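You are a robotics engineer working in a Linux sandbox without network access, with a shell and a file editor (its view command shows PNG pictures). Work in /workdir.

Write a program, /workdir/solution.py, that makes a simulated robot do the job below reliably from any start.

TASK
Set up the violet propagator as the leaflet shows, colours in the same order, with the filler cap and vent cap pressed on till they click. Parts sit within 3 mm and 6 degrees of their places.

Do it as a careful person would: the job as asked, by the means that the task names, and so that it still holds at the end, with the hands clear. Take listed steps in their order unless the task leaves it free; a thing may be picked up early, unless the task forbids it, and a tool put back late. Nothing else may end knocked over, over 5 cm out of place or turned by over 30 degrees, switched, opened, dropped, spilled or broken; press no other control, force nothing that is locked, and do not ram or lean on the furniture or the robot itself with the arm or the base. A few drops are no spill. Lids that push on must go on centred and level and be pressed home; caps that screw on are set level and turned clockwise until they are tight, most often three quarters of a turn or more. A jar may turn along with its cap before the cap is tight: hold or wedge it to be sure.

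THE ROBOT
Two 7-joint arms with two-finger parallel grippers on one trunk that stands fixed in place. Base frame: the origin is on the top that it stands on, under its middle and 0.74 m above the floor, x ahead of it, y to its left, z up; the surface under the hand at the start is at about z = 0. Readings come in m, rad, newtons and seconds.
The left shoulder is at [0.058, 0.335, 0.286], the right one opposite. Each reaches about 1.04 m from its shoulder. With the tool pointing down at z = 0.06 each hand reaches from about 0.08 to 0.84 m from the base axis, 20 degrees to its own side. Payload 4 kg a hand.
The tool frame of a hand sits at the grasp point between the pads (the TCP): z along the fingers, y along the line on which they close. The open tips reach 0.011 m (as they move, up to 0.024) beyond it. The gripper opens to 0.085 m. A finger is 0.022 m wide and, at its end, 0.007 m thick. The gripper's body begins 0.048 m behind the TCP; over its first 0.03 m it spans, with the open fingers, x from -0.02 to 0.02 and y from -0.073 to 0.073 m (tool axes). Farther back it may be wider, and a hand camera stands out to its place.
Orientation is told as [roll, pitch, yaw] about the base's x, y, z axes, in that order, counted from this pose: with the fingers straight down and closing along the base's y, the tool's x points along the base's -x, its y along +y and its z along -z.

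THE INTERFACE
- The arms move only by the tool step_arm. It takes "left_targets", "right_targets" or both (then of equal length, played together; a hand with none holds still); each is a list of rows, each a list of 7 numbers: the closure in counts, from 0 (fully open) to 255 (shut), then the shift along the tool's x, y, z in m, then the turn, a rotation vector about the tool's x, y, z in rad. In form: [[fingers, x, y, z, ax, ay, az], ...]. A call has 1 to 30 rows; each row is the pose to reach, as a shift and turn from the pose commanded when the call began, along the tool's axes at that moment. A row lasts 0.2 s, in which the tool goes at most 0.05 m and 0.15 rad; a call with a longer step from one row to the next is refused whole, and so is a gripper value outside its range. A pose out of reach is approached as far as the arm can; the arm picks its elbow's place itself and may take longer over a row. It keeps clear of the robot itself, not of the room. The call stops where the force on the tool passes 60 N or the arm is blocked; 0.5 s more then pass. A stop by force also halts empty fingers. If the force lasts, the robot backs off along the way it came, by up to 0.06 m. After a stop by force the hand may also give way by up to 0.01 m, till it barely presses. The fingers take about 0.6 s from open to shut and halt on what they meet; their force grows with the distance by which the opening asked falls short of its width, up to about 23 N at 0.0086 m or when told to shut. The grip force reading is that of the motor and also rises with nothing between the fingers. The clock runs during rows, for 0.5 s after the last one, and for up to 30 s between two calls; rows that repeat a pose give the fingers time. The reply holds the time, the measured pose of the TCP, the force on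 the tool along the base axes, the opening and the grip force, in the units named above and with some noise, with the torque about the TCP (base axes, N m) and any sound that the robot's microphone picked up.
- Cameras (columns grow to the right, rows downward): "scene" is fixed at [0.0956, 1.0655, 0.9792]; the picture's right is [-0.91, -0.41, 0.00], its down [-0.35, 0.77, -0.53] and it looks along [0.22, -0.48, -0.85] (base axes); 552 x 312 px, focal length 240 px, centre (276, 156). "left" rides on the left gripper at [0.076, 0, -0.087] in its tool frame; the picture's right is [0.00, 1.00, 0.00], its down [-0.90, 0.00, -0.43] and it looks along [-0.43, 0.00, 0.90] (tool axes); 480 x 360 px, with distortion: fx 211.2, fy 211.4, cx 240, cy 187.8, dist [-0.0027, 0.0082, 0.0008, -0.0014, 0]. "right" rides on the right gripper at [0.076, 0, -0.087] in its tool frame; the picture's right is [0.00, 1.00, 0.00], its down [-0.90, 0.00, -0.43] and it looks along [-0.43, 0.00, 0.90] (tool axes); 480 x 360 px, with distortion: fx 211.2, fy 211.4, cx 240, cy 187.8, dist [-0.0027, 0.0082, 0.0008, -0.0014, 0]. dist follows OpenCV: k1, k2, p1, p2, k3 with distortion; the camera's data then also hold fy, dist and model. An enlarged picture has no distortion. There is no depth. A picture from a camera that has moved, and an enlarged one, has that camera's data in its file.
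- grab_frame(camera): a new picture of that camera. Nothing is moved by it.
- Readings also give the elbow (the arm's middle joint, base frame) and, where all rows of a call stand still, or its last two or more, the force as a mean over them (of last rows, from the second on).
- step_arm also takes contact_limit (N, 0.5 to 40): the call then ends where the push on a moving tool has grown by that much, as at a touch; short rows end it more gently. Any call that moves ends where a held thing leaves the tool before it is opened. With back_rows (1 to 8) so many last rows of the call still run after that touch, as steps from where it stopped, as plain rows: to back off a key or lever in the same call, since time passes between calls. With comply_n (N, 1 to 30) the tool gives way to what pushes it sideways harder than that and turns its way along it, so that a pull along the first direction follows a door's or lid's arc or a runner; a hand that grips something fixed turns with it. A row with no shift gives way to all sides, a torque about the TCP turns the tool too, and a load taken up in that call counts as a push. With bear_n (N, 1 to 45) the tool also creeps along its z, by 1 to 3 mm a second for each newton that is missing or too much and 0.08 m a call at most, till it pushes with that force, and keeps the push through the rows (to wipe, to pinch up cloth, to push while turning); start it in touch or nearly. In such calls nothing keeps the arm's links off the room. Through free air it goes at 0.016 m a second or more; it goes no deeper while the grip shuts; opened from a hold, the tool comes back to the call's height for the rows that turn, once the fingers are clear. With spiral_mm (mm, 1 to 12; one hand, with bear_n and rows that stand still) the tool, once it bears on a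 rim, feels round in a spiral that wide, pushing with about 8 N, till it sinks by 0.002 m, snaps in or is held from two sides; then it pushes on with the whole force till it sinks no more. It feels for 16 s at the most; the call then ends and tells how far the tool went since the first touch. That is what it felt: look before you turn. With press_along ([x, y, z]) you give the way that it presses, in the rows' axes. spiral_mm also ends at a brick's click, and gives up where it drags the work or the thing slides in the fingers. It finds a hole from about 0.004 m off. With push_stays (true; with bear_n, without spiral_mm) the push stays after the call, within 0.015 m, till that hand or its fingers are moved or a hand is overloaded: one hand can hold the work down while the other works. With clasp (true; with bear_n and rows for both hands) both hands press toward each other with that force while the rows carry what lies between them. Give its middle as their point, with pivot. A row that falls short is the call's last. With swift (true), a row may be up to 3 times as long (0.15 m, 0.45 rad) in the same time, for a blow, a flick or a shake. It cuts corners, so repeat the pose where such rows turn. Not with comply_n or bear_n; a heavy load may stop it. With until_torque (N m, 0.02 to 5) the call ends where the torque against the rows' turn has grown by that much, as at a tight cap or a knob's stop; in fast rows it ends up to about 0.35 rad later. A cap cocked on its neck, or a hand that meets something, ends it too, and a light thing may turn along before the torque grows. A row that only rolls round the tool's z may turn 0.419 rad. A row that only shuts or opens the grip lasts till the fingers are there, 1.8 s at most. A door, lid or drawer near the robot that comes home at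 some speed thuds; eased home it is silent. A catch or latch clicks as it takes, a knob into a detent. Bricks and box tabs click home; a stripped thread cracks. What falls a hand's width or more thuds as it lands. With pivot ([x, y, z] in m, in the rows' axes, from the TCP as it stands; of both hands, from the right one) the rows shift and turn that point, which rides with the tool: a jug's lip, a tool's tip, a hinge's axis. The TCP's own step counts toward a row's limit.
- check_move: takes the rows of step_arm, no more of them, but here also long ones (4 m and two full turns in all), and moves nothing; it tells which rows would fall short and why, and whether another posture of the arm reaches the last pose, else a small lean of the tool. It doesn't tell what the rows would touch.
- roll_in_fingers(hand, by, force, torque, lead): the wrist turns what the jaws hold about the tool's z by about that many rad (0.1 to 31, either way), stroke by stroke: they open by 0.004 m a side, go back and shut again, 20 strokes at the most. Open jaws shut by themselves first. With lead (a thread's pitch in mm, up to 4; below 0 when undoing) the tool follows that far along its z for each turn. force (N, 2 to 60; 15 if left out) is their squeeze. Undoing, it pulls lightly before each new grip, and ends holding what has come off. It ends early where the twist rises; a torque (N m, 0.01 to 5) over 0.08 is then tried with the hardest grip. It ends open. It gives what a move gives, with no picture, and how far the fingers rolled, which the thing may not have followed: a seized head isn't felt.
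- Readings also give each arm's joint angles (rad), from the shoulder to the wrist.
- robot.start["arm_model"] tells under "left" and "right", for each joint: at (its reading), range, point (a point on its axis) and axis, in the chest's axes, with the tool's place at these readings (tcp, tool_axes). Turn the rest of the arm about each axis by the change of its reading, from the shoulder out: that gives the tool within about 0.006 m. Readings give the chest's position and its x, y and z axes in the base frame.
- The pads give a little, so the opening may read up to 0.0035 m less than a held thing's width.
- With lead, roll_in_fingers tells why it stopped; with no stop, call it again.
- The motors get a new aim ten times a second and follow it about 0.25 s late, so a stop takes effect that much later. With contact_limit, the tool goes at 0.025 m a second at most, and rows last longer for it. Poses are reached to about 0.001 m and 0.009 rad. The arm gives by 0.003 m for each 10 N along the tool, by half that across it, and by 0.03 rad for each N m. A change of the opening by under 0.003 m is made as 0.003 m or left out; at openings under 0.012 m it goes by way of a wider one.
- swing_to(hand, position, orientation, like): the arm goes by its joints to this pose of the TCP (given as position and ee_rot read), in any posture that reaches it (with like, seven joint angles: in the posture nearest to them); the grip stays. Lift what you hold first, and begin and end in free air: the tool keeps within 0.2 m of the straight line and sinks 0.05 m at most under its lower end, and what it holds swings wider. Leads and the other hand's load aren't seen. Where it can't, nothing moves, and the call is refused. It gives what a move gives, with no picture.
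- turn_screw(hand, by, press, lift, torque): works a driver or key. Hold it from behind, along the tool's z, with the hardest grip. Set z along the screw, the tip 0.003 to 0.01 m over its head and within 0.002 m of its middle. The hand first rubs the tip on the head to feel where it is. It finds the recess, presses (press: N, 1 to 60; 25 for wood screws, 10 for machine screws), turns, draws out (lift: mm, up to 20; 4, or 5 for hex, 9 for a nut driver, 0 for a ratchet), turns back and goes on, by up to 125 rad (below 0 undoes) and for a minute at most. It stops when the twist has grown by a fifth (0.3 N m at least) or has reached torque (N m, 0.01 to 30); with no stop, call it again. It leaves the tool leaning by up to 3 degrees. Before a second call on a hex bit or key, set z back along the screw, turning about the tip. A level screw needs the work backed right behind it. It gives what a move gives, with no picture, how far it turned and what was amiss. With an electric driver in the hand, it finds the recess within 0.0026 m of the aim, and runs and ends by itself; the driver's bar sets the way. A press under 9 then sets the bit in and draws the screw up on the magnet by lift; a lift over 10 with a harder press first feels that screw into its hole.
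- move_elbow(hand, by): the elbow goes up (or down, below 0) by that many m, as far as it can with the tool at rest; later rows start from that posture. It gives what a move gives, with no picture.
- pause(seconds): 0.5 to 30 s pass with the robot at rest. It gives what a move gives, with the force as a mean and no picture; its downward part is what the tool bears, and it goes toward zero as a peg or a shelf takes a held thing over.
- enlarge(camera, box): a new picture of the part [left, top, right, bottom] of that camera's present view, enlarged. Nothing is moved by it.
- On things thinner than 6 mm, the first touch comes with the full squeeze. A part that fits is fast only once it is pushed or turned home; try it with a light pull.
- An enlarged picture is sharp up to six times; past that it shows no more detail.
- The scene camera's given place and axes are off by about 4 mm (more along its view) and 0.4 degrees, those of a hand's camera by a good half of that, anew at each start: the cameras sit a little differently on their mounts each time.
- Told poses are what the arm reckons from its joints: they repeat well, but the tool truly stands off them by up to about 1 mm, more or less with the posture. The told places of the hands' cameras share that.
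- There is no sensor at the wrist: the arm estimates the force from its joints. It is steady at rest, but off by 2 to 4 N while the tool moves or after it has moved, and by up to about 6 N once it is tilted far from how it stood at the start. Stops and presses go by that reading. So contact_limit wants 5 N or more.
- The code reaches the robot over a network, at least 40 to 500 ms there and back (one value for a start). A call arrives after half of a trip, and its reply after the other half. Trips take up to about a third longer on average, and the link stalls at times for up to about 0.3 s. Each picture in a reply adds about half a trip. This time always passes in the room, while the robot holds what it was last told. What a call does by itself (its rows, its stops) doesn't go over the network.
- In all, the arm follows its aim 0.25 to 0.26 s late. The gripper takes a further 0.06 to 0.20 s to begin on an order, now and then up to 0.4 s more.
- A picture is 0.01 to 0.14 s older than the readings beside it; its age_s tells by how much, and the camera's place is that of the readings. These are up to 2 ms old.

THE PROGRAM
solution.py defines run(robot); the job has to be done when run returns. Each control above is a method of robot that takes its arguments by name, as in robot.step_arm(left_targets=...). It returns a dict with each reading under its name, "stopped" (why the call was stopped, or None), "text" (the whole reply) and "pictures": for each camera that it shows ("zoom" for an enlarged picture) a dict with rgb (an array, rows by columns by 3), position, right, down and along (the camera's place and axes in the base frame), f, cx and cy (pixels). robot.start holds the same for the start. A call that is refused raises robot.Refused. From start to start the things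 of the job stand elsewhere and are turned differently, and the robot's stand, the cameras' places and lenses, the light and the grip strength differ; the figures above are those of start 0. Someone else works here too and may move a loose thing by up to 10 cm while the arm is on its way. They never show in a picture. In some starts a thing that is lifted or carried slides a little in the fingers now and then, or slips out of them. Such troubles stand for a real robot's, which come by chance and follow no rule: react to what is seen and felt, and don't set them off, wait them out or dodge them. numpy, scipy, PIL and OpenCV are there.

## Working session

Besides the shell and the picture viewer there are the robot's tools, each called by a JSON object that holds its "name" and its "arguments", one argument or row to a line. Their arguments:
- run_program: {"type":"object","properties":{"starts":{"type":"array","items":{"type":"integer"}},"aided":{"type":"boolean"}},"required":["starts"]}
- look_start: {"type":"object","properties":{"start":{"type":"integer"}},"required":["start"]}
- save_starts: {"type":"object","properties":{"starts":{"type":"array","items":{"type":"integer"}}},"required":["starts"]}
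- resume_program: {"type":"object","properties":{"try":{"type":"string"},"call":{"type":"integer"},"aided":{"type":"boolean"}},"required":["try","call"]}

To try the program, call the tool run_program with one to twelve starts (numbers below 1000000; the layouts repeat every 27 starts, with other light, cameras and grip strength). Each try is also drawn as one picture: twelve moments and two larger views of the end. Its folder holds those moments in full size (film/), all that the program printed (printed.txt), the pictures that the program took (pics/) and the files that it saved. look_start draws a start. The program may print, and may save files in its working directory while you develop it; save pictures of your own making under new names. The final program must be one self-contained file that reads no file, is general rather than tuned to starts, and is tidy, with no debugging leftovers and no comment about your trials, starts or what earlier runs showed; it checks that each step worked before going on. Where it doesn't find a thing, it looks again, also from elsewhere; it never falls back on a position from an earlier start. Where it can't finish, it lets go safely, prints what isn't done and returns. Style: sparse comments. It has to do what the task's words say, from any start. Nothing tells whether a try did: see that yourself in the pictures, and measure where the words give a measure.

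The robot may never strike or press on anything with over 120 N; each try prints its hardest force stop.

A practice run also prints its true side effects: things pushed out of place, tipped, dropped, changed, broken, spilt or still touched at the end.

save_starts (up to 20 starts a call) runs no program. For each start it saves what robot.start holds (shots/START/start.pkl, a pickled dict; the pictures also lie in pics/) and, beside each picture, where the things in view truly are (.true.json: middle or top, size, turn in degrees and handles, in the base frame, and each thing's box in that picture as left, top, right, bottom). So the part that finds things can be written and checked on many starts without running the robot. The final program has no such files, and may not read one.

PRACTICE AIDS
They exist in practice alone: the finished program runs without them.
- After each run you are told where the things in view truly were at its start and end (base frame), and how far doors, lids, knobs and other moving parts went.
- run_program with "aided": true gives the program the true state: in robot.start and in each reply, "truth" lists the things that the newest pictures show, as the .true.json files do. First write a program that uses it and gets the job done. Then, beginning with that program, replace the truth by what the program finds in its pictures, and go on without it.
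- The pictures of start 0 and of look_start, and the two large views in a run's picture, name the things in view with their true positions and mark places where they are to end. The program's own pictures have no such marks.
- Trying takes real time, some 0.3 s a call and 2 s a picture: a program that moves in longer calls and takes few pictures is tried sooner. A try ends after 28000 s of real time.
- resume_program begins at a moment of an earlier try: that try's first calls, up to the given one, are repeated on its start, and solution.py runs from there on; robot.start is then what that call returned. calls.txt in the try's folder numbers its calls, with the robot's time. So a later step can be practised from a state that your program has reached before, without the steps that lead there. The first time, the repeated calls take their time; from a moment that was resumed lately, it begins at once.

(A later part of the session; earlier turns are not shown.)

```bash
cd /workdir; cat src/a_base.py src/b_arm.py
```

```text
"""Sets up the violet propagator: holder, pots, labels, filler cap, dome, vent cap.

The hand cameras find the parts by colour and then fit their measured shapes to the
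edges in the picture. Every part is measured again in the fingers, over its place and
after it is let go. Lengths are metres unless they are scaled by MM.
"""
import itertools
from contextlib import suppress
from dataclasses import dataclass
from functools import cache, cached_property, partial

import cv2
import numpy as np
from scipy.linalg import block_diag
from scipy.ndimage import grey_dilation
from scipy.optimize import linear_sum_assignment
from scipy.sparse.csgraph import dijkstra
from scipy.spatial import ConvexHull
from scipy.spatial.distance import cdist
from scipy.spatial.transform import Rotation

MM = 1e-3
UP = np.array([0.0, 0.0, 1.0])
CUBE = np.array(list(itertools.product((-1, 1), repeat=3)))
TOOL_DOWN = np.diag([-1.0, 1.0, -1.0])
inv = np.linalg.inv
norm = np.linalg.norm


class Trouble(Exception):
    """A step did not work and has to be taken up again."""


class NoWay(Trouble):
    """An arm cannot get where it should."""


class Lost(Trouble):
    def __init__(self, thing):
        super().__init__(f"the {thing.name} is not where it was")
        thing.lost = True


# ---------------------------------------------------------------- geometry

def wrap(angle):
    return (angle + np.pi) % (2 * np.pi) - np.pi


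def turn(vector):
    return cv2.Rodrigues(np.array(vector, float))[0]


def turn_of(matrix):
    return Rotation.from_matrix(matrix[:3, :3]).as_rotvec()


def frame(position=(0, 0, 0), rotation=np.eye(3)):
    pose = np.eye(4)
    pose[:3, :3], pose[:3, 3] = rotation, position
    return pose


def twist(step):
    return frame(step[:3], turn(step[3:]))


def flat(x, y, z=0.0, yaw=0.0):
    return frame((x, y, z), turn(UP * yaw))


def tool(position, yaw, pitch=0.0):
    """A tool pose; a positive pitch points the fingers toward the camera's side."""
    return frame(position, turn(UP * yaw) @ turn((0, pitch, 0)) @ TOOL_DOWN)


def shifted(pose, by):
    return frame(by) @ pose


def apply(pose, points):
    return np.asarray(points) @ pose[:3, :3].T + pose[:3, 3]


def yaw_of(pose):
    return np.arctan2(-pose[0, 1], pose[1, 1])


def level(pose):
    return flat(*pose[:2, 3], 0, yaw_of(pose))


def slid(stance, pose):
    """The stance, shifted and turned on the table to lie as near to pose as it can."""
    return level(pose @ inv(stance)) @ stance


def tilt_of(pose):
    return np.arccos(np.clip(pose[2, 2], -1, 1))


def gap(a, b):
    return norm(a[:3, 3] - b[:3, 3])


# ---------------------------------------------------------------- shapes

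def rect(x, y, half_x, half_y, z):
    return np.array([[x + i * half_x, y + j * half_y, z]
                     for i, j in ((-1, -1), (1, -1), (1, 1), (-1, 1))]) * MM


def ring(x, y, radius, z):
    angle = np.arange(32) * np.pi / 16
    return np.c_[x + radius * np.cos(angle), y + radius * np.sin(angle), np.full(32, z)] * MM


class Solid:
    """A convex body between two outlines."""

    def __init__(self, low, high):
        n = len(low)
        i = np.arange(n)
        j = (i + 1) % n
        self.corners = v = np.vstack([low, high])
        normals = np.vstack([np.cross(v[j] - v[i], v[i + n] - v[i]),
                             np.cross(v[1] - v[0], v[n // 2] - v[0]),
                             np.cross(v[n + 1] - v[n], v[n + n // 2] - v[n])])
        on_face = np.vstack([low, low[:1], high[:1]])
        normals /= norm(normals, axis=1)[:, None]
        self.normals = normals * np.sign(np.sum(normals * (on_face - v.mean(0)), 1))[:, None]
        self.offsets = np.sum(self.normals * on_face, 1)
        self.outward = np.sign(v - v.mean(0))
        # Per edge: its two corners and its two faces.
        self.edges = np.vstack([np.c_[i, j, i, np.full(n, n)],
                                np.c_[i + n, j + n, i, np.full(n, n + 1)],
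                                np.c_[j, j + n, i, j]])

    def surface(self, step):
        low, high = self.corners.min(0), self.corners.max(0)
        axes = [np.linspace(a, b, int((b - a) / step) + 2) for a, b in zip(low, high)]
        grid = np.stack(np.meshgrid(*axes), -1).reshape(-1, 3)
        depths = grid @ self.normals.T - self.offsets
        depth = depths.max(1)
        return (grid - self.normals[depths.argmax(1)] * depth[:, None])[(depth < 1e-6) & (depth > -0.9 * step)]

    def distance(self, points):
        return (points @ self.normals.T - self.offsets).max(1)

    def entry(self, eye, points, grow=0.0):
        """At which part of the way from eye to each point the body is met; 1 where it is not."""
        rate = (points - eye) @ self.normals.T
        cross = (self.offsets + grow - self.normals @ eye) / np.where(rate == 0, 1e-12, rate)
        near = np.where(rate < 0, cross, 0).max(1)
        return np.where(near < np.where(rate >= 0, cross, 1).min(1), near, 1)


def box(x, y, half_x, half_y, low, high):
    return Solid(rect(x, y, half_x, half_y, low), rect(x, y, half_x, half_y, high))


def walls(half_x, half_y, thick, high):
    return [wall for side in (-1, 1) for wall in (box(0, side * (half_y - thick / 2), half_x, thick / 2, 0, high),
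                                                  box(side * (half_x - thick / 2), 0, thick / 2, half_y, 0, high))]


def cone(x, y, low_radius, low, high_radius, high):
    return Solid(ring(x, y, low_radius, low), ring(x, y, high_radius, high))


class Shape:
    """Solids, with lines drawn on their upper faces and round wells sunk into them."""

    def __init__(self, solids, lines=(), wells=(), bulk=None, glass=(), cover=None):
        self.solids, self.glass, self.wells = list(solids), list(glass), np.array(wells) * MM
        self.bulk = list(bulk or self.solids + self.glass)
        self.cover = list(cover or self.solids)
        rows = [np.hstack([s.corners[s.edges[:, 0]], s.corners[s.edges[:, 1]],
                           s.normals[s.edges[:, 2]], s.normals[s.edges[:, 3]]])
                for s in self.solids + self.glass]
        for line in list(lines) + [ring(x, y, radius, z) for x, y, radius, *ends in wells for z in ends]:
            up = np.tile(UP, (len(line), 1))
            rows.append(np.hstack([line, np.roll(line, -1, 0), up, -up]))
        self.start, self.end, self.face_a, self.face_b = np.hsplit(np.vstack(rows), 4)
        corners = np.vstack([s.corners for s in self.solids + self.glass])
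        self.corners = corners[ConvexHull(corners).vertices]
        self.low, self.high = corners.min(0), corners.max(0)
        self.middle, self.length = (self.low + self.high) / 2, float(max(self.high - self.low))
        self.skin = np.vstack([s.surface(self.length / 30) for s in self.bulk])

    def top(self, pose):
        return np.r_[apply(pose, self.middle)[:2], apply(pose, self.corners)[:, 2].max()]

    def laid(self, about):
        """Its pose on the table when it is turned over by a rotation vector."""
        rotation = turn(about)
        return frame(-np.r_[(rotation @ self.middle)[:2], (self.corners @ rotation[2]).min()], rotation)

    def cast(self, eye, points, grow=0.0):
        """For rays from eye to the points: how far each gets, whether its point shows in a well,
        and whether it goes to a well's floor."""
        part = np.min([solid.entry(eye, points, grow) for solid in self.solids], 0)
        inside, ends = np.zeros((2, len(points)), bool)
        for *centre, radius, floor, top in self.wells:
            if eye[2] > top:
                slope = (points - eye)[:, :2] / np.minimum(points[:, 2:] - eye[2], -1e-9)
                deep, shallow = (norm(eye[:2] + slope * (z - eye[2]) - centre, axis=1) < radius for z in (floor, top))
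                inside, ends = inside | shallow & (points[:, 2] > floor - 0.1 * MM), ends | shallow & deep
        return part, inside, ends

    def coloured(self, eye, points):
        """Whether the line of sight through each point meets the shape's own colour, and where."""
        points = eye + 3 * (points - eye)
        part, _, ends = self.cast(eye, points)
        return (part < 1) & ~ends, eye + (points - eye) * part[:, None]

    def edge_points(self, eye, step):
        """Points on the edges that show from eye, with the edges' directions."""
        sight = eye - self.start
        front_a, front_b = np.sum(self.face_a * sight, 1) > 0, np.sum(self.face_b * sight, 1) > 0
        crease = np.sum(self.face_a * self.face_b, 1) < 0.9
        shown = np.flatnonzero((front_a != front_b) | (front_a & front_b & crease))
        span = (self.end - self.start)[shown]
        count = np.maximum(1, np.round(norm(span, axis=1) / step)).astype(int)
        part = np.concatenate([(np.arange(n) + 0.5) / n for n in count])
        span = np.repeat(span, count, 0)
        points = np.repeat(self.start[shown], count, 0) + span * part[:, None]
        reached, inside, _ = self.cast(eye, points, -0.1 * MM)
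        shown = (reached == 1) | inside
        return points[shown], (span / norm(span, axis=1)[:, None])[shown]


# The kit, in mm. The trough's white plate and the holder's slots are on their -y sides.
ORDER = ("pink", "blue", "yellow", "purple")
PLACES_X, STAND_X = (-118, -48, 48, 118), (-60, -20, 20, 60)
HOLE_Y, SLOT_Y, FILLER_Y = 14, -36.1, -34

WALLS = walls(168, 60, 2.8, 48)
TROUGH = Shape([box(0, 0, 168, 60, 0, 48)], [rect(0, 0, 165.5, 57.4, 48)], bulk=WALLS, cover=WALLS)
HOLDER = Shape([box(0, 0, 159, 50.9, 36.5, 40), box(0, 14, 3.8, 17.6, 40, 67.8),
                cone(0, FILLER_Y, 8, 40, 8, 46.7), cone(0, FILLER_Y, 8, 46.7, 6.9, 48.3)]
               + [box(x, SLOT_Y, 9.5, 4.6, 40, 52.1) for x in PLACES_X],
               [ring(0, FILLER_Y, 4.4, 48.3)] + [rect(x, SLOT_Y, 6.6, 1.6, 52.1) for x in PLACES_X],
               [(x, HOLE_Y, 23.8, 36.5, 40) for x in PLACES_X],
               bulk=[box(0, 0, 159, 51, 0, 40), box(0, 14, 4, 18, 40, 68)]
               + [box(x, SLOT_Y, 9.5, 4.6, 40, 52) for x in PLACES_X])
PLANTED = [cone(0, 0, 18.1, 0, 23, 33.6), cone(0, 0, 26, 33.6, 26, 49), cone(0, 0, 22, 49, 22, 74)]
POT = Shape(PLANTED[:2], wells=[(0, 0, 24.35, 45, 49)], bulk=PLANTED, cover=PLANTED)
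LABEL = Shape([Solid(rect(0, 0, 4, 1, 0), rect(0, 0, 6, 1, 2.5)),
               box(0, 0, 6, 1, 2.5, 24), box(0, 0, 13, 1, 24, 44)])
ROW = Shape([box(x, 0, 13, 1.5, 24, 44) for x in STAND_X])
STAND = Shape([box(0, 0, 80, 20, 0, 8)] + [box(x, 0, 11, 5.5, 8, 22) for x in STAND_X],
              [rect(x, 0, 7, 1.8, 22) for x in STAND_X])
FILLER = Shape([cone(0, 0, 11.8, 0, 11.8, 14.6), cone(0, 0, 11.8, 14.6, 10.5, 16)], [ring(0, 0, 8.4, 0)])
VENT = Shape([cone(0, 0, 19, 0, 19, 12), cone(0, 0, 19, 12, 18, 13)], [ring(0, 0, 14.9, 0)])
NECK = Shape([cone(0, 0, 17, 75.3, 17, 87.3), cone(0, 0, 14.5, 87.3, 14.5, 93.8),
              cone(0, 0, 14.5, 93.8, 13, 95.3)], wells=[(0, 0, 10.9, 75.3, 95.3)])
DOME = Shape(NECK.solids, [rect(0, 0, 161.5, 53.5, z) for z in (0, 10.5)], NECK.wells / MM,
             glass=[box(0, 0, 164, 56, 0, 10.5),
                    Solid(rect(0, 0, 161.5, 53.5, 10.5), rect(0, 0, 159.8, 52.1, 73.5))],
             cover=NECK.solids + walls(164, 56, 2.5, 10.5))
LEAN = np.tan(0.468)


def sheet(half):
    """A leaflet with its prop, from the middle of its foot."""
    return Solid(rect(0, 96.5, half / MM, 96.5, 0), rect(0, 163, half / MM, 30, 265))


# ---------------------------------------------------------------- the hand

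MOUNT = frame((0.076, 0, -0.0874), np.array([[0, -0.9024, -0.431], [1, 0, 0], [0, -0.431, 0.9024]]))
OPEN = 85.2 * MM
MAST = [cone(0, 0, 56, 0, 56, 120), cone(-5, 0, 32, 120, 32, 1200)]


def tip_reach(width):
    """How far the finger tips stand beyond the TCP."""
    return min(24, np.sqrt(57.1 ** 2 - (width / MM / 2 - 4.9) ** 2) - 32) * MM


@cache
def hand_solids(width):
    """The gripper, open by width in mm, in the tool frame; the first nine show in its own camera."""
    half, tip = width / 2, tip_reach(width * MM) / MM
    finger = [(11, half, half + 6.5, tip - 37, tip), (13.5, half + 6, half + 12, tip - 37, tip - 7),
              (18, half, half + 14, tip - 60, tip - 36), (15, half, half + 30, tip - 62, tip - 41)]
    solids = [box(0, side * (inner + outer) / 2, x, (outer - inner) / 2, back, front)
              for x, inner, outer, back, front in finger for side in (-1, 1)]
    return solids + [box(0, 0, 20, 60 + 0.3 * half, -95, -48), box(0, 0, 15, half / 2 + 48, -60, max(-47, tip - 60)),
                     box(0, 0, 38, 42, -170, -95), box(-43, 0, 14, 20, -116, -76),
                     box(81, 0, 21, 17, -118, -79), box(57, 0, 27, 47, -168, -138)]


@cache
def hand_points(width):
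    return np.vstack([solid.surface((3 if k < 4 else 7) * MM) for k, solid in enumerate(hand_solids(width))])


# ---------------------------------------------------------------- the arms

class Kinematics:
    UPPER, FORE, HAND = 0.4208, 0.3143, 0.3095

    def __init__(self, model, chest):
        self.rest, self.range = np.array(model["at"]), np.array(model["range"])
        self.points, self.axes = np.array(model["point"]) + chest, np.array(model["axis"])
        self.axes /= norm(self.axes, axis=1)[:, None]
        rotation = Rotation.from_matrix(np.array(model["tool_axes"]).T).as_matrix()
        self.tcp = frame(np.array(model["tcp"]) + chest, rotation)
        self.side = -np.sign(self.axes[0, 2])
        self.shoulder = np.r_[self.points[0, :2], self.points[1, 2]]

    def forward(self, joints):
        """The tool's pose, with a point on and the axis of each joint."""
        rotation, shift, points, axes = np.eye(3), np.zeros(3), [], []
        for point, axis, angle in zip(self.points, self.axes, joints - self.rest):
            points.append(rotation @ point + shift)
            axes.append(rotation @ axis)
            step = turn(axes[-1] * angle)
            rotation, shift = step @ rotation, step @ (shift - points[-1]) + points[-1]
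        return frame(shift, rotation) @ self.tcp, np.array(points), np.array(axes)

    def wrist(self, pose):
        return pose[:3, 3] - pose[:3, 2] * self.HAND - self.shoulder

    def spans(self, pose):
        return 0.24 < norm(self.wrist(pose)) < self.UPPER + self.FORE - 0.008

    def posture(self, pose, margin=0.05):
        """Joint angles that reach pose with the elbow up, or None."""
        if not self.spans(pose):
            return None
        finger, wrist, joints = pose[:3, 2], self.wrist(pose), np.zeros(7)
        far = norm(wrist)
        joints[0] = -self.side * np.arctan2(wrist[1], wrist[0])
        joints[1] = np.arccos(wrist[2] / far) - np.arccos(
            (far ** 2 + self.UPPER ** 2 - self.FORE ** 2) / (2 * far * self.UPPER))
        joints[3] = np.arccos((far ** 2 - self.UPPER ** 2 - self.FORE ** 2) / (2 * self.UPPER * self.FORE))
        axes = self.forward(joints)[2]
        fore = axes[4] * self.side
        roll = np.arctan2(finger @ axes[5], finger @ np.cross(axes[5], fore))
        bend = np.arccos(np.clip(finger @ fore, -1, 1))
        if abs(roll) > np.pi / 2:
            roll, bend = wrap(roll + np.pi), -bend
        joints[4:6] = roll * self.side, bend
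        now, _, axes = self.forward(joints)
        joints[6] = np.arctan2(np.cross(now[:3, 0], pose[:3, 0]) @ axes[6], now[:3, 0] @ pose[:3, 0])
        free = [0, 1, 3, 4, 5, 6]
        for _ in range(12):
            now, points, axes = self.forward(joints)
            error = np.r_[pose[:3, 3] - now[:3, 3], 0.3 * turn_of(pose @ inv(now))]
            if norm(error) < 1 * MM:
                joints = wrap(joints)
                inside = (joints > self.range[:, 0] + margin) & (joints < self.range[:, 1] - margin)
                return joints if inside.all() else None
            slope = np.vstack([np.cross(axes, now[:3, 3] - points).T, 0.3 * axes.T])[:, free]
            joints[free] += np.linalg.solve(slope.T @ slope + 1e-4 * np.eye(6), slope.T @ error)
        return None

    def spine(self, joints):
        """Points along the links, from the foot to the hand."""
        pose, points, _ = self.forward(joints)
        knots = [self.shoulder * (1, 1, 0), self.shoulder, points[3], points[5],
                 pose[:3, 3] - 0.15 * pose[:3, 2]]
        return np.vstack([np.linspace(a, b, 10) for a, b in zip(knots, knots[1:])])

    def bearing(self, position):
        return np.arctan2(position[1] - self.shoulder[1], position[0] - self.shoulder[0])

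    def around(self, bearing, radius, z):
        return np.r_[self.shoulder[:2] + radius * np.array([np.cos(bearing), np.sin(bearing)]), z]


class Arm:
    def __init__(self, robot, name):
        self.robot, self.name = robot, name
        self.kin = Kinematics(robot.start["arm_model"][name], np.array(robot.start["chest position"]))
        self.camera, self.closure, self.clicked = Camera(), 0, False
        self.held = self.grip = None
        self.note(robot.start)

    def note(self, reply):
        rotation = Rotation.from_euler("xyz", reply[f"{self.name}_ee_rot"]).as_matrix()
        self.pose = frame(reply[f"{self.name}_position"], rotation @ TOOL_DOWN)
        self.joints = np.array(reply[f"{self.name}_joint angles"])
        self.width = reply[f"{self.name}_gripper_width"]
        self.force = np.array(reply[f"{self.name}_wrist_force"])
        self.stopped, self.text = reply["stopped"], reply["text"]
        self.clicked |= "snap" in self.text or "click" in self.text

    def call(self, control, **arguments):
        """Makes a move; a stop is trouble unless it is the touch that was asked for."""
        self.note(getattr(self.robot, control)(**arguments))
        if self.dropped:
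            raise Lost(self.let_go())
        if self.stopped and not arguments.keys() & {"contact_limit", "spiral_mm"}:
            raise Trouble(f"the {self.name} arm {self.stopped}")

    @property
    def dropped(self):
        return bool(self.held) and (not self.held.hold.fits(self.width) or "left the tool" in (self.stopped or ""))

    def let_go(self):
        thing, self.held = self.held, None
        thing.pose, thing.held = self.pose @ self.grip, False
        self.open_to(thing.hold.width * MM + 6 * MM)
        return thing

    def step(self, delta, pace=0.02, rest=0, **options):
        """Moves straight by delta, given in the tool's axes, at most pace a row."""
        way = np.r_[delta[:3, 3], turn_of(delta)]
        count = int(np.clip(np.ceil(max(norm(way[:3]) / pace, norm(way[3:]) / 0.07)), 1, 30 - rest))
        rows = [[self.closure, *map(float, way * min(k / count, 1))] for k in range(1, count + rest + 1)]
        self.call("step_arm", **{f"{self.name}_targets": rows}, **options)

    def go(self, pose, pace=0.02, **options):
        self.step(inv(self.pose) @ pose, pace, **options)

    def rise(self, by, pace=0.02, **options):
        self.go(shifted(self.pose, UP * by), pace, **options)

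    def swing(self, joints):
        pose = self.kin.forward(joints)[0]
        angles = Rotation.from_matrix(pose[:3, :3] @ TOOL_DOWN).as_euler("xyz")
        try:
            self.call("swing_to", hand=self.name, position=pose[:3, 3].tolist(), orientation=angles.tolist(),
                      like=joints.tolist())
        except self.robot.Refused:
            for between in np.linspace(self.joints, joints, 5)[1:]:
                self.go(self.kin.forward(between)[0])

    def open_to(self, width):
        closure = round(np.interp(width / MM, (0, 4.4, 18.4, 52.4, 85.1), (255, 240, 200, 100, 0)))
        if closure != self.closure:
            self.closure = closure
            self.step(np.eye(4), rest=1)

    def look(self, points=None, past_load=False):
        """A picture from the hand's camera, enlarged about the points if there are any."""
        region = [0, 0, 480, 360]
        if points is not None:
            local = apply(inv(self.pose @ MOUNT @ self.camera.fix), points)
            pixels = np.clip(local[:, :2] / np.maximum(local[:, 2:], 0.02) * 211 + (240, 188), 0, (480, 360))
            half = np.clip(np.max((np.ptp(pixels, axis=0) / 2 + 12) / (4, 3)), 10, 60) * np.array([4, 3])
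            middle = np.clip((pixels.min(0) + pixels.max(0)) / 2, half, (480, 360) - half)
            region = [int(round(x)) for x in (*(middle - half), *(middle + half))]
        view = View(self.robot.enlarge(camera=self.name, box=region)["pictures"]["zoom"], self.camera, self.width)
        if past_load and self.held:
            self.held.pose = view.tool @ self.grip
            view.open = view.open & ~view.paint(self.held.shape.cover, self.held.pose, 2 * MM)
        return view

    def look_over(self, spots):
        """The whole view, and an enlarged one about each group of points."""
        return [self.look()] + [self.look(points) for points in spots]

    def learn_table(self, views):
        """Notes the colour that the table ahead of the arm has in its camera."""
        spots = np.mgrid[0.1:0.4:0.01, -0.3:0.3:0.01, 0:1].reshape(3, -1).T + self.kin.shoulder * (0, 1, 0)
        tints = np.vstack([view.at(view.tint, spots[view.shows(spots)]) for view in views])
        warmth = tints[:, 0] - tints[:, 2]
        self.camera.table = np.median(tints[warmth >= min(0.15, np.median(warmth))], 0)

    def body(self, joints, width=85):
        """A few points that stand for the arm and its hand."""
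        pose = self.kin.forward(joints)[0]
        return np.vstack([self.kin.spine(joints), apply(pose, [(0, 0, -0.02), (0, 0, -0.08), (0.06, 0, -0.11)])])
```

```bash
cd /workdir; cat src/c_sight.py
```

```text
# ---------------------------------------------------------------- pictures

# Colours as log(red / green) and log(blue / green), counted from those of the table.
PALETTE = (("wood", 0, 0), ("wood", 0.1, -0.2), ("grey", -0.13, 0.22), ("grey", -0.18, 0.36),
           ("green", -0.45, -0.03), ("green", -0.5, -0.45), ("green", -0.65, 0.15),
           ("blue", -0.38, 0.6), ("blue", -0.55, 0.9), ("purple", 0.2, 0.66), ("purple", 0.38, 1.0),
           ("pink", 0.27, 0.32), ("pink", 0.5, 0.45), ("red", 0.58, 0.03), ("red", 0.7, 0.3),
           ("red", 1.0, 0.15), ("yellow", 0.05, -0.7))


def camera_pose(picture):
    axes = np.column_stack([picture["right"], picture["down"], picture["along"]])
    return frame(picture["position"], Rotation.from_matrix(axes).as_matrix())


class Camera:
    """What has been learnt about a hand's camera: its seat and the table's colour in it."""

    def __init__(self):
        self.fix, self.fitted, self.table = np.eye(4), False, None


class View:
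    def __init__(self, picture, camera, width):
        rgb = np.asarray(picture["rgb"], np.float32)
        self.camera, self.size = camera, np.array(rgb.shape[1::-1])
        self.f, self.centre = picture["f"], np.array([picture["cx"], picture["cy"]]) - 0.5
        self.told = camera_pose(picture)
        self.tool = self.told @ inv(MOUNT)
        self.hand = hand_solids(round(width / MM))[:9]
        self.tint = np.log(cv2.GaussianBlur(rgb, (0, 0), 0.5 + self.f / 1200) + 3)
        self.tone = cv2.GaussianBlur(np.sqrt(rgb + 4), (0, 0), 1.0)

    @property
    def pose(self):
        return self.told @ self.camera.fix

    @property
    def eye(self):
        return self.pose[:3, 3]

    @cached_property
    def open(self):
        return ~self.paint(self.hand, self.tool, 3 * MM)

    @cached_property
    def colours(self):
        tint = self.tint - self.camera.table
        red, blue = tint[..., 0] - tint[..., 1], tint[..., 2] - tint[..., 1]
        nearest = np.argmin([(red - r) ** 2 + (blue - b) ** 2 for _, r, b in PALETTE], 0)
        names = np.array([entry[0] for entry in PALETTE])
        masks = {name: (names == name)[nearest] for name in names}
        rosy, pale = masks["pink"] | masks["purple"], blue < 0.72 + 0.25 * tint[..., 0]
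        masks["pink"], masks["purple"] = rosy & pale, rosy & ~pale
        masks["label"] = np.any([masks[name] for name in ORDER], 0)
        masks["soil"] = masks["green"] | masks["grey"]
        return masks

    def project(self, points):
        pose = self.pose
        local = (points - pose[:3, 3]) @ pose[:3, :3]
        return local[..., :2] / np.maximum(local[..., 2:], 5 * MM) * self.f + self.centre

    def ground(self, pixels, z):
        rays = np.c_[(pixels - self.centre) / self.f, np.ones(len(pixels))] @ self.pose[:3, :3].T
        return self.eye + rays * (z - self.eye[2]) / np.minimum(rays[:, 2:], -0.05)

    def at(self, image, points):
        column, row = np.round(self.project(points)).astype(int).T
        return image[row, column]

    def frames(self, points, border=4):
        pixels = self.project(points)
        return ((pixels > border) & (pixels < self.size - 1 - border)).all(-1)

    def shows(self, points, things=()):
        """Which points lie in the picture with neither the hand nor things before them."""
        shown = self.frames(points)
        for solids, pose, grow in [(self.hand, self.tool, 1.5 * MM)] + list(things):
            back = inv(pose)
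            eye = apply(back, self.eye)
            for solid in solids:
                shown[shown] = solid.entry(eye, apply(back, points[shown]), grow) == 1
        return shown

    def paint(self, solids, pose, grow=0.0):
        mask = np.zeros(self.size[::-1], np.uint8)
        for solid in solids:
            self.fill(mask, apply(pose, solid.corners + grow * solid.outward), 1)
        return mask > 0

    def fill(self, mask, corners, value):
        pixels = np.round(np.clip(self.project(corners), -2e4, 2e4) * 8).astype(np.int32)
        cv2.fillConvexPoly(mask, cv2.convexHull(pixels), value, shift=3)

    def scan(self, image, pixels, across, steps):
        """The picture along short lines through the pixels."""
        line = pixels[:, None] + across[:, None] * steps[:, None]
        along = (across[:, ::-1] * (-1, 1))[:, None]
        return sum(cv2.remap(image, (line + along * side).astype(np.float32), None, cv2.INTER_LINEAR,
                             borderMode=cv2.BORDER_REPLICATE) for side in (-2.5, 0, 2.5)) / 3


# ---------------------------------------------------------------- fitting shapes

class Edges:
    """The edges in a picture that lie near points on a shape's own edges."""

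    def __init__(self, fit, view, reach):
        eye, self.middle = apply(inv(fit.pose), view.eye), apply(fit.pose, fit.pivot)
        points, along = fit.shape.edge_points(eye, max(4 * norm(self.middle - view.eye) / view.f, 0.8 * MM))
        points, along = apply(fit.pose, points), along @ fit.pose[:3, :3].T
        shown = view.shows(points, fit.blockers)
        self.fit, self.view, self.points, self.count = fit, view, points[shown], shown.sum()
        if self.count < 6:
            return
        local = apply(inv(view.pose), self.points)
        plane = np.cross(local, along[shown] @ view.pose[:3, :3])
        plane /= norm(plane[:, :2], axis=1)[:, None] + 1e-12
        self.normal, self.pixel = plane @ view.pose[:3, :3].T, local[:, 2] / view.f
        self.blur = np.maximum(0.5 * self.pixel, 0.15 * MM)
        self.by_shape = np.c_[self.normal, np.cross(self.points - self.middle, self.normal)]
        self.by_camera = -np.c_[plane, np.cross(local, plane)]
        self.span = max(2, int(np.ceil(reach / np.median(self.pixel))))
        self.steps, self.line = np.arange(-self.span, self.span + 1), (view.project(self.points), plane[:, :2])
        tone = view.scan(view.tone, *self.line, np.arange(-self.span - 2, self.span + 3))
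        slope = norm(tone[:, 2:] - tone[:, :-2], axis=2)
        before, here, after = slope[:, :-2], slope[:, 1:-1], slope[:, 2:]
        self.peaks = here * ((here >= before) & (here > after))
        self.fine = np.clip(0.5 * (before - after) / np.minimum(before - 2 * here + after, -1e-6), -0.5, 0.5)

    def nearest(self):
        """For each point, the way to the likeliest edge and how clear that is."""
        liking = np.sqrt(self.peaks) * np.exp(-0.5 * (self.steps / (0.6 * self.span)) ** 2)
        best = np.arange(self.count), liking.argmax(1)
        return (self.steps[best[1]] + self.fine[best]) * self.pixel, np.clip(2 * self.peaks[best] - 0.5, 0, 1)

    def merits(self, moves, slack):
        """How clear an edge each point lies on after each of the moves."""
        width = max(slack / np.median(self.pixel), 0.8)
        near = -0.5 * (np.arange(-int(3 * width), int(3 * width) + 1) / width) ** 2
        merit = grey_dilation(0.7 * np.log(np.clip(self.peaks - 0.2, 1e-9, 2)), structure=near[None],
                              mode="constant", cval=-20)
        steps = np.round(moves @ self.by_shape.T / self.pixel).astype(int) + self.span + 1
        merits = np.pad(np.exp(merit), ((0, 0), (1, 1)))[np.arange(self.count), np.clip(steps, 0, 2 * self.span + 2)]
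        if self.fit.colour and self.fit.shape not in (TROUGH, STAND) and self.inward.any():
            change = self.colour_change(moves, width)
            merits[:, self.inward != 0] = merits[:, self.inward != 0] * (1 + 0.8 * change) + 1.5 * change
        return merits

    @cached_property
    def inward(self):
        """For each point, the side on which the shape's colour lies; 0 where both sides are alike."""
        back = inv(self.fit.pose)
        first, second = (self.fit.shape.coloured(apply(back, self.view.eye), apply(back, self.points + way * self.normal))[0]
                         for way in (-0.5 * MM, 0.5 * MM))
        return second.astype(int) - first

    def colour_change(self, moves, width):
        """How much more of the shape's colour lies inside its outline than outside."""
        view, outline = self.view, self.inward != 0
        own = cv2.GaussianBlur(view.colours[self.fit.colour].astype(np.float32), (0, 0), 0.7 * width)
        points, (_, across) = self.points[outline], self.line
        pixels = view.project(points + moves[:, None, :3] + np.cross(moves[:, None, 3:], points - self.middle))
        inward = (across * self.inward[:, None])[outline] * max(np.clip(view.f / 200, 2, 4), width)
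        inside, outside = (cv2.remap(own, (pixels + side).astype(np.float32), None, cv2.INTER_LINEAR)
                           for side in (inward, -inward))
        return inside - outside


class Fit:
    """A shape's pose, moved till its edges lie on those in the pictures.

    give tells how far its pivot may stray from rest, along and about the axes of a level frame.
    """

    def __init__(self, shape, colour, pose, give, blockers, rest, axes=None, pivot=None):
        self.shape, self.colour, self.pose, self.blockers, self.rest = shape, colour, pose, blockers, rest
        self.pivot = shape.middle if pivot is None else pivot
        axes = np.kron(np.eye(2), level(rest if axes is None else axes)[:3, :3])
        self.firmness = axes / np.array(give, float) ** 2 @ axes.T
        self.hits, self.support, self.share, self.score = 0, 0.0, 1.0, 0.0

    @property
    def middle(self):
        return apply(self.pose, self.shape.middle)

    def strayed(self):
        return np.r_[apply(self.pose, self.pivot) - apply(self.rest, self.pivot), turn_of(self.pose @ inv(self.rest))]

    def move(self, step):
        pivot = frame(apply(self.pose, self.pivot))
        self.pose = pivot @ twist(step) @ inv(pivot) @ self.pose

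    def edges(self, views, reach):
        return [edges for edges in (Edges(self, view, reach) for view in views) if edges.count >= 6]

    def weights(self, slopes):
        """Edges that run in a rare direction count for more."""
        weights = np.sum(slopes @ inv(slopes.T @ slopes / MM ** 2 + self.firmness) * slopes, 1) ** 0.7
        return weights / weights.sum()

    def explore(self, views, reach):
        """Tries many moves of up to reach at once, and makes the best."""
        found, dice = self.edges(views, 1.5 * reach), np.random.default_rng(0)
        if not found:
            return
        firmness = self.firmness + np.diag(np.repeat([1.6 / reach, 0.8 * self.shape.length / reach], 3) ** 2)
        root = np.linalg.cholesky(inv(firmness))
        weights = self.weights(np.vstack([edges.by_shape for edges in found]))
        best = -np.linalg.solve(firmness, self.firmness @ self.strayed())[None]
        for spread in (1, 0.4, 0.2, 0.1, 0.05):
            moves = np.vstack([best, best[np.arange(1500) % len(best)] + spread * dice.normal(size=(1500, 6)) @ root.T])
            off = moves + self.strayed()
            merit = np.hstack([edges.merits(moves, 0.25 * MM + 0.12 * spread * reach) for edges in found]) @ weights
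            order = np.argsort(0.01 * np.sum(off @ self.firmness * off, 1) - merit)
            best = moves[order[:int(60 * spread) + 5]]
        self.move(best[0])

    def refine(self, views, reaches, camera=None):
        """Draws the edges onto the nearest ones; with camera, its seat on the hand is fitted too."""
        seat = np.repeat([3 * MM, 0.006], 3) if camera else np.full(6, 1e-9)
        firmness = block_diag(self.firmness, np.diag(1 / seat ** 2))
        for reach in reaches:
            rows = [(*edges.nearest(), edges.blur, np.full(edges.count, min(1, 60 / edges.count)),
                     np.c_[edges.by_shape, edges.by_camera]) for edges in self.edges(views, reach)]
            if not rows:
                return
            misfit, weight, blur, share, slope = map(np.concatenate, zip(*rows))
            off = np.r_[self.strayed(), np.r_[camera.fix[:3, 3], turn_of(camera.fix)] if camera else np.zeros(6)]
            step, scale = np.zeros(12), np.maximum(reach / 2.5, 1.5 * blur)
            for _ in range(8):
                trust = weight * share / (1 + ((misfit - slope @ step) / scale) ** 2) ** 2 / blur ** 2
                step = np.linalg.solve(slope.T @ (slope * trust[:, None]) + firmness,
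                                       slope.T @ (trust * misfit) - firmness @ off)
            met = (np.abs(misfit - slope @ step) < 2.5 * blur) & (weight > 0.2)
            self.hits, self.support = met.sum(), met @ self.weights(slope[:, :6]) * min(len(met) / 20, 1)
            self.move(step[:6])
            if camera:
                camera.fix = camera.fix @ twist(step[6:])

    def settle(self, views, reach):
        self.explore(views, reach)
        if reach > 3 * MM:
            self.explore(views, 2 * MM)
        self.refine(views, (0.9 * MM, 0.6 * MM, 0.6 * MM))


def overlap(shape, colour, views, ignored, pose, load=()):
    """How well the shape's outline covers its colour, and no more than that, from 0 to 1.

    load holds the corners of bodies that stand on the shape and hide it.
    """
    areas, own, soil = np.zeros((3, 4))
    for view, skip in zip(views, ignored):
        if not view.frames(apply(pose, shape.corners)).any():
            continue
        # Zones: 1 round the shape or on its load, 2 on it, 3 in its wells.
        zones = np.zeros(view.size[::-1], np.uint8)
        view.fill(zones, apply(pose, shape.corners + 9 * MM * np.sign(shape.corners - shape.middle)), 1)
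        left, upper, wide, high = cv2.boundingRect(zones)
        for solid in shape.solids:
            view.fill(zones, apply(pose, solid.corners), 2)
        for x, y, radius, _, top in shape.wells / MM:
            if apply(inv(pose), view.eye)[2] > top * MM:
                view.fill(zones, apply(pose, ring(x, y, radius, top)), 3)
        for corners in load:
            view.fill(zones, apply(pose, corners), 1)
        window = np.s_[upper:upper + high, left:left + wide]
        zones = zones[window] * ~skip[window]
        areas += np.bincount(zones.ravel(), minlength=4)
        own += np.bincount(zones[view.colours[colour][window]], minlength=4)
        soil += np.bincount(zones[view.colours["soil"][window]], minlength=4)
    planted = 0.1 + 0.9 * min(1, 1.5 * (soil[3] + 10) / (areas[3] + 10)) if shape is POT else 1
    return own[2] / (areas[2] + own[1] + own[3] + 10) * (1 - 0.8 * (own[1] / (areas[1] + 1)) ** 2) * planted


def climb(score, pose, stride, swing, ways):
    """Shifts pose along the ways, and turns it on the table, while its score grows."""
    best = score(pose)
    while stride > 1.2 * MM:
        tries = [shifted(pose, stride * way) for way in np.vstack([ways, -ways])]
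        if swing:
            tries += [frame(pose[:3, 3], turn(UP * way * stride * swing) @ pose[:3, :3]) for way in (1, -1)]
        scores = [score(other) for other in tries]
        if max(scores) > best:
            best, pose = max(scores), tries[np.argmax(scores)]
        else:
            stride /= 2
    return best, pose


def blobs(view, mask, z):
    """Patches of a mask as they lie at height z: middle, direction and length."""
    mask = (mask & view.open).astype(np.uint8)
    count, labels = cv2.connectedComponents(cv2.dilate(mask, np.ones((3, 3), np.uint8)))
    labels *= mask
    for k in np.flatnonzero(np.bincount(labels.ravel(), minlength=count)[1:] >= 5) + 1:
        points = view.ground(np.argwhere(labels == k)[:, ::-1], z)[:, :2]
        middle, sides, angle = cv2.minAreaRect(points.astype(np.float32))
        yield np.array(middle), np.radians(angle + 90 * (sides[1] > sides[0])), max(sides)
```

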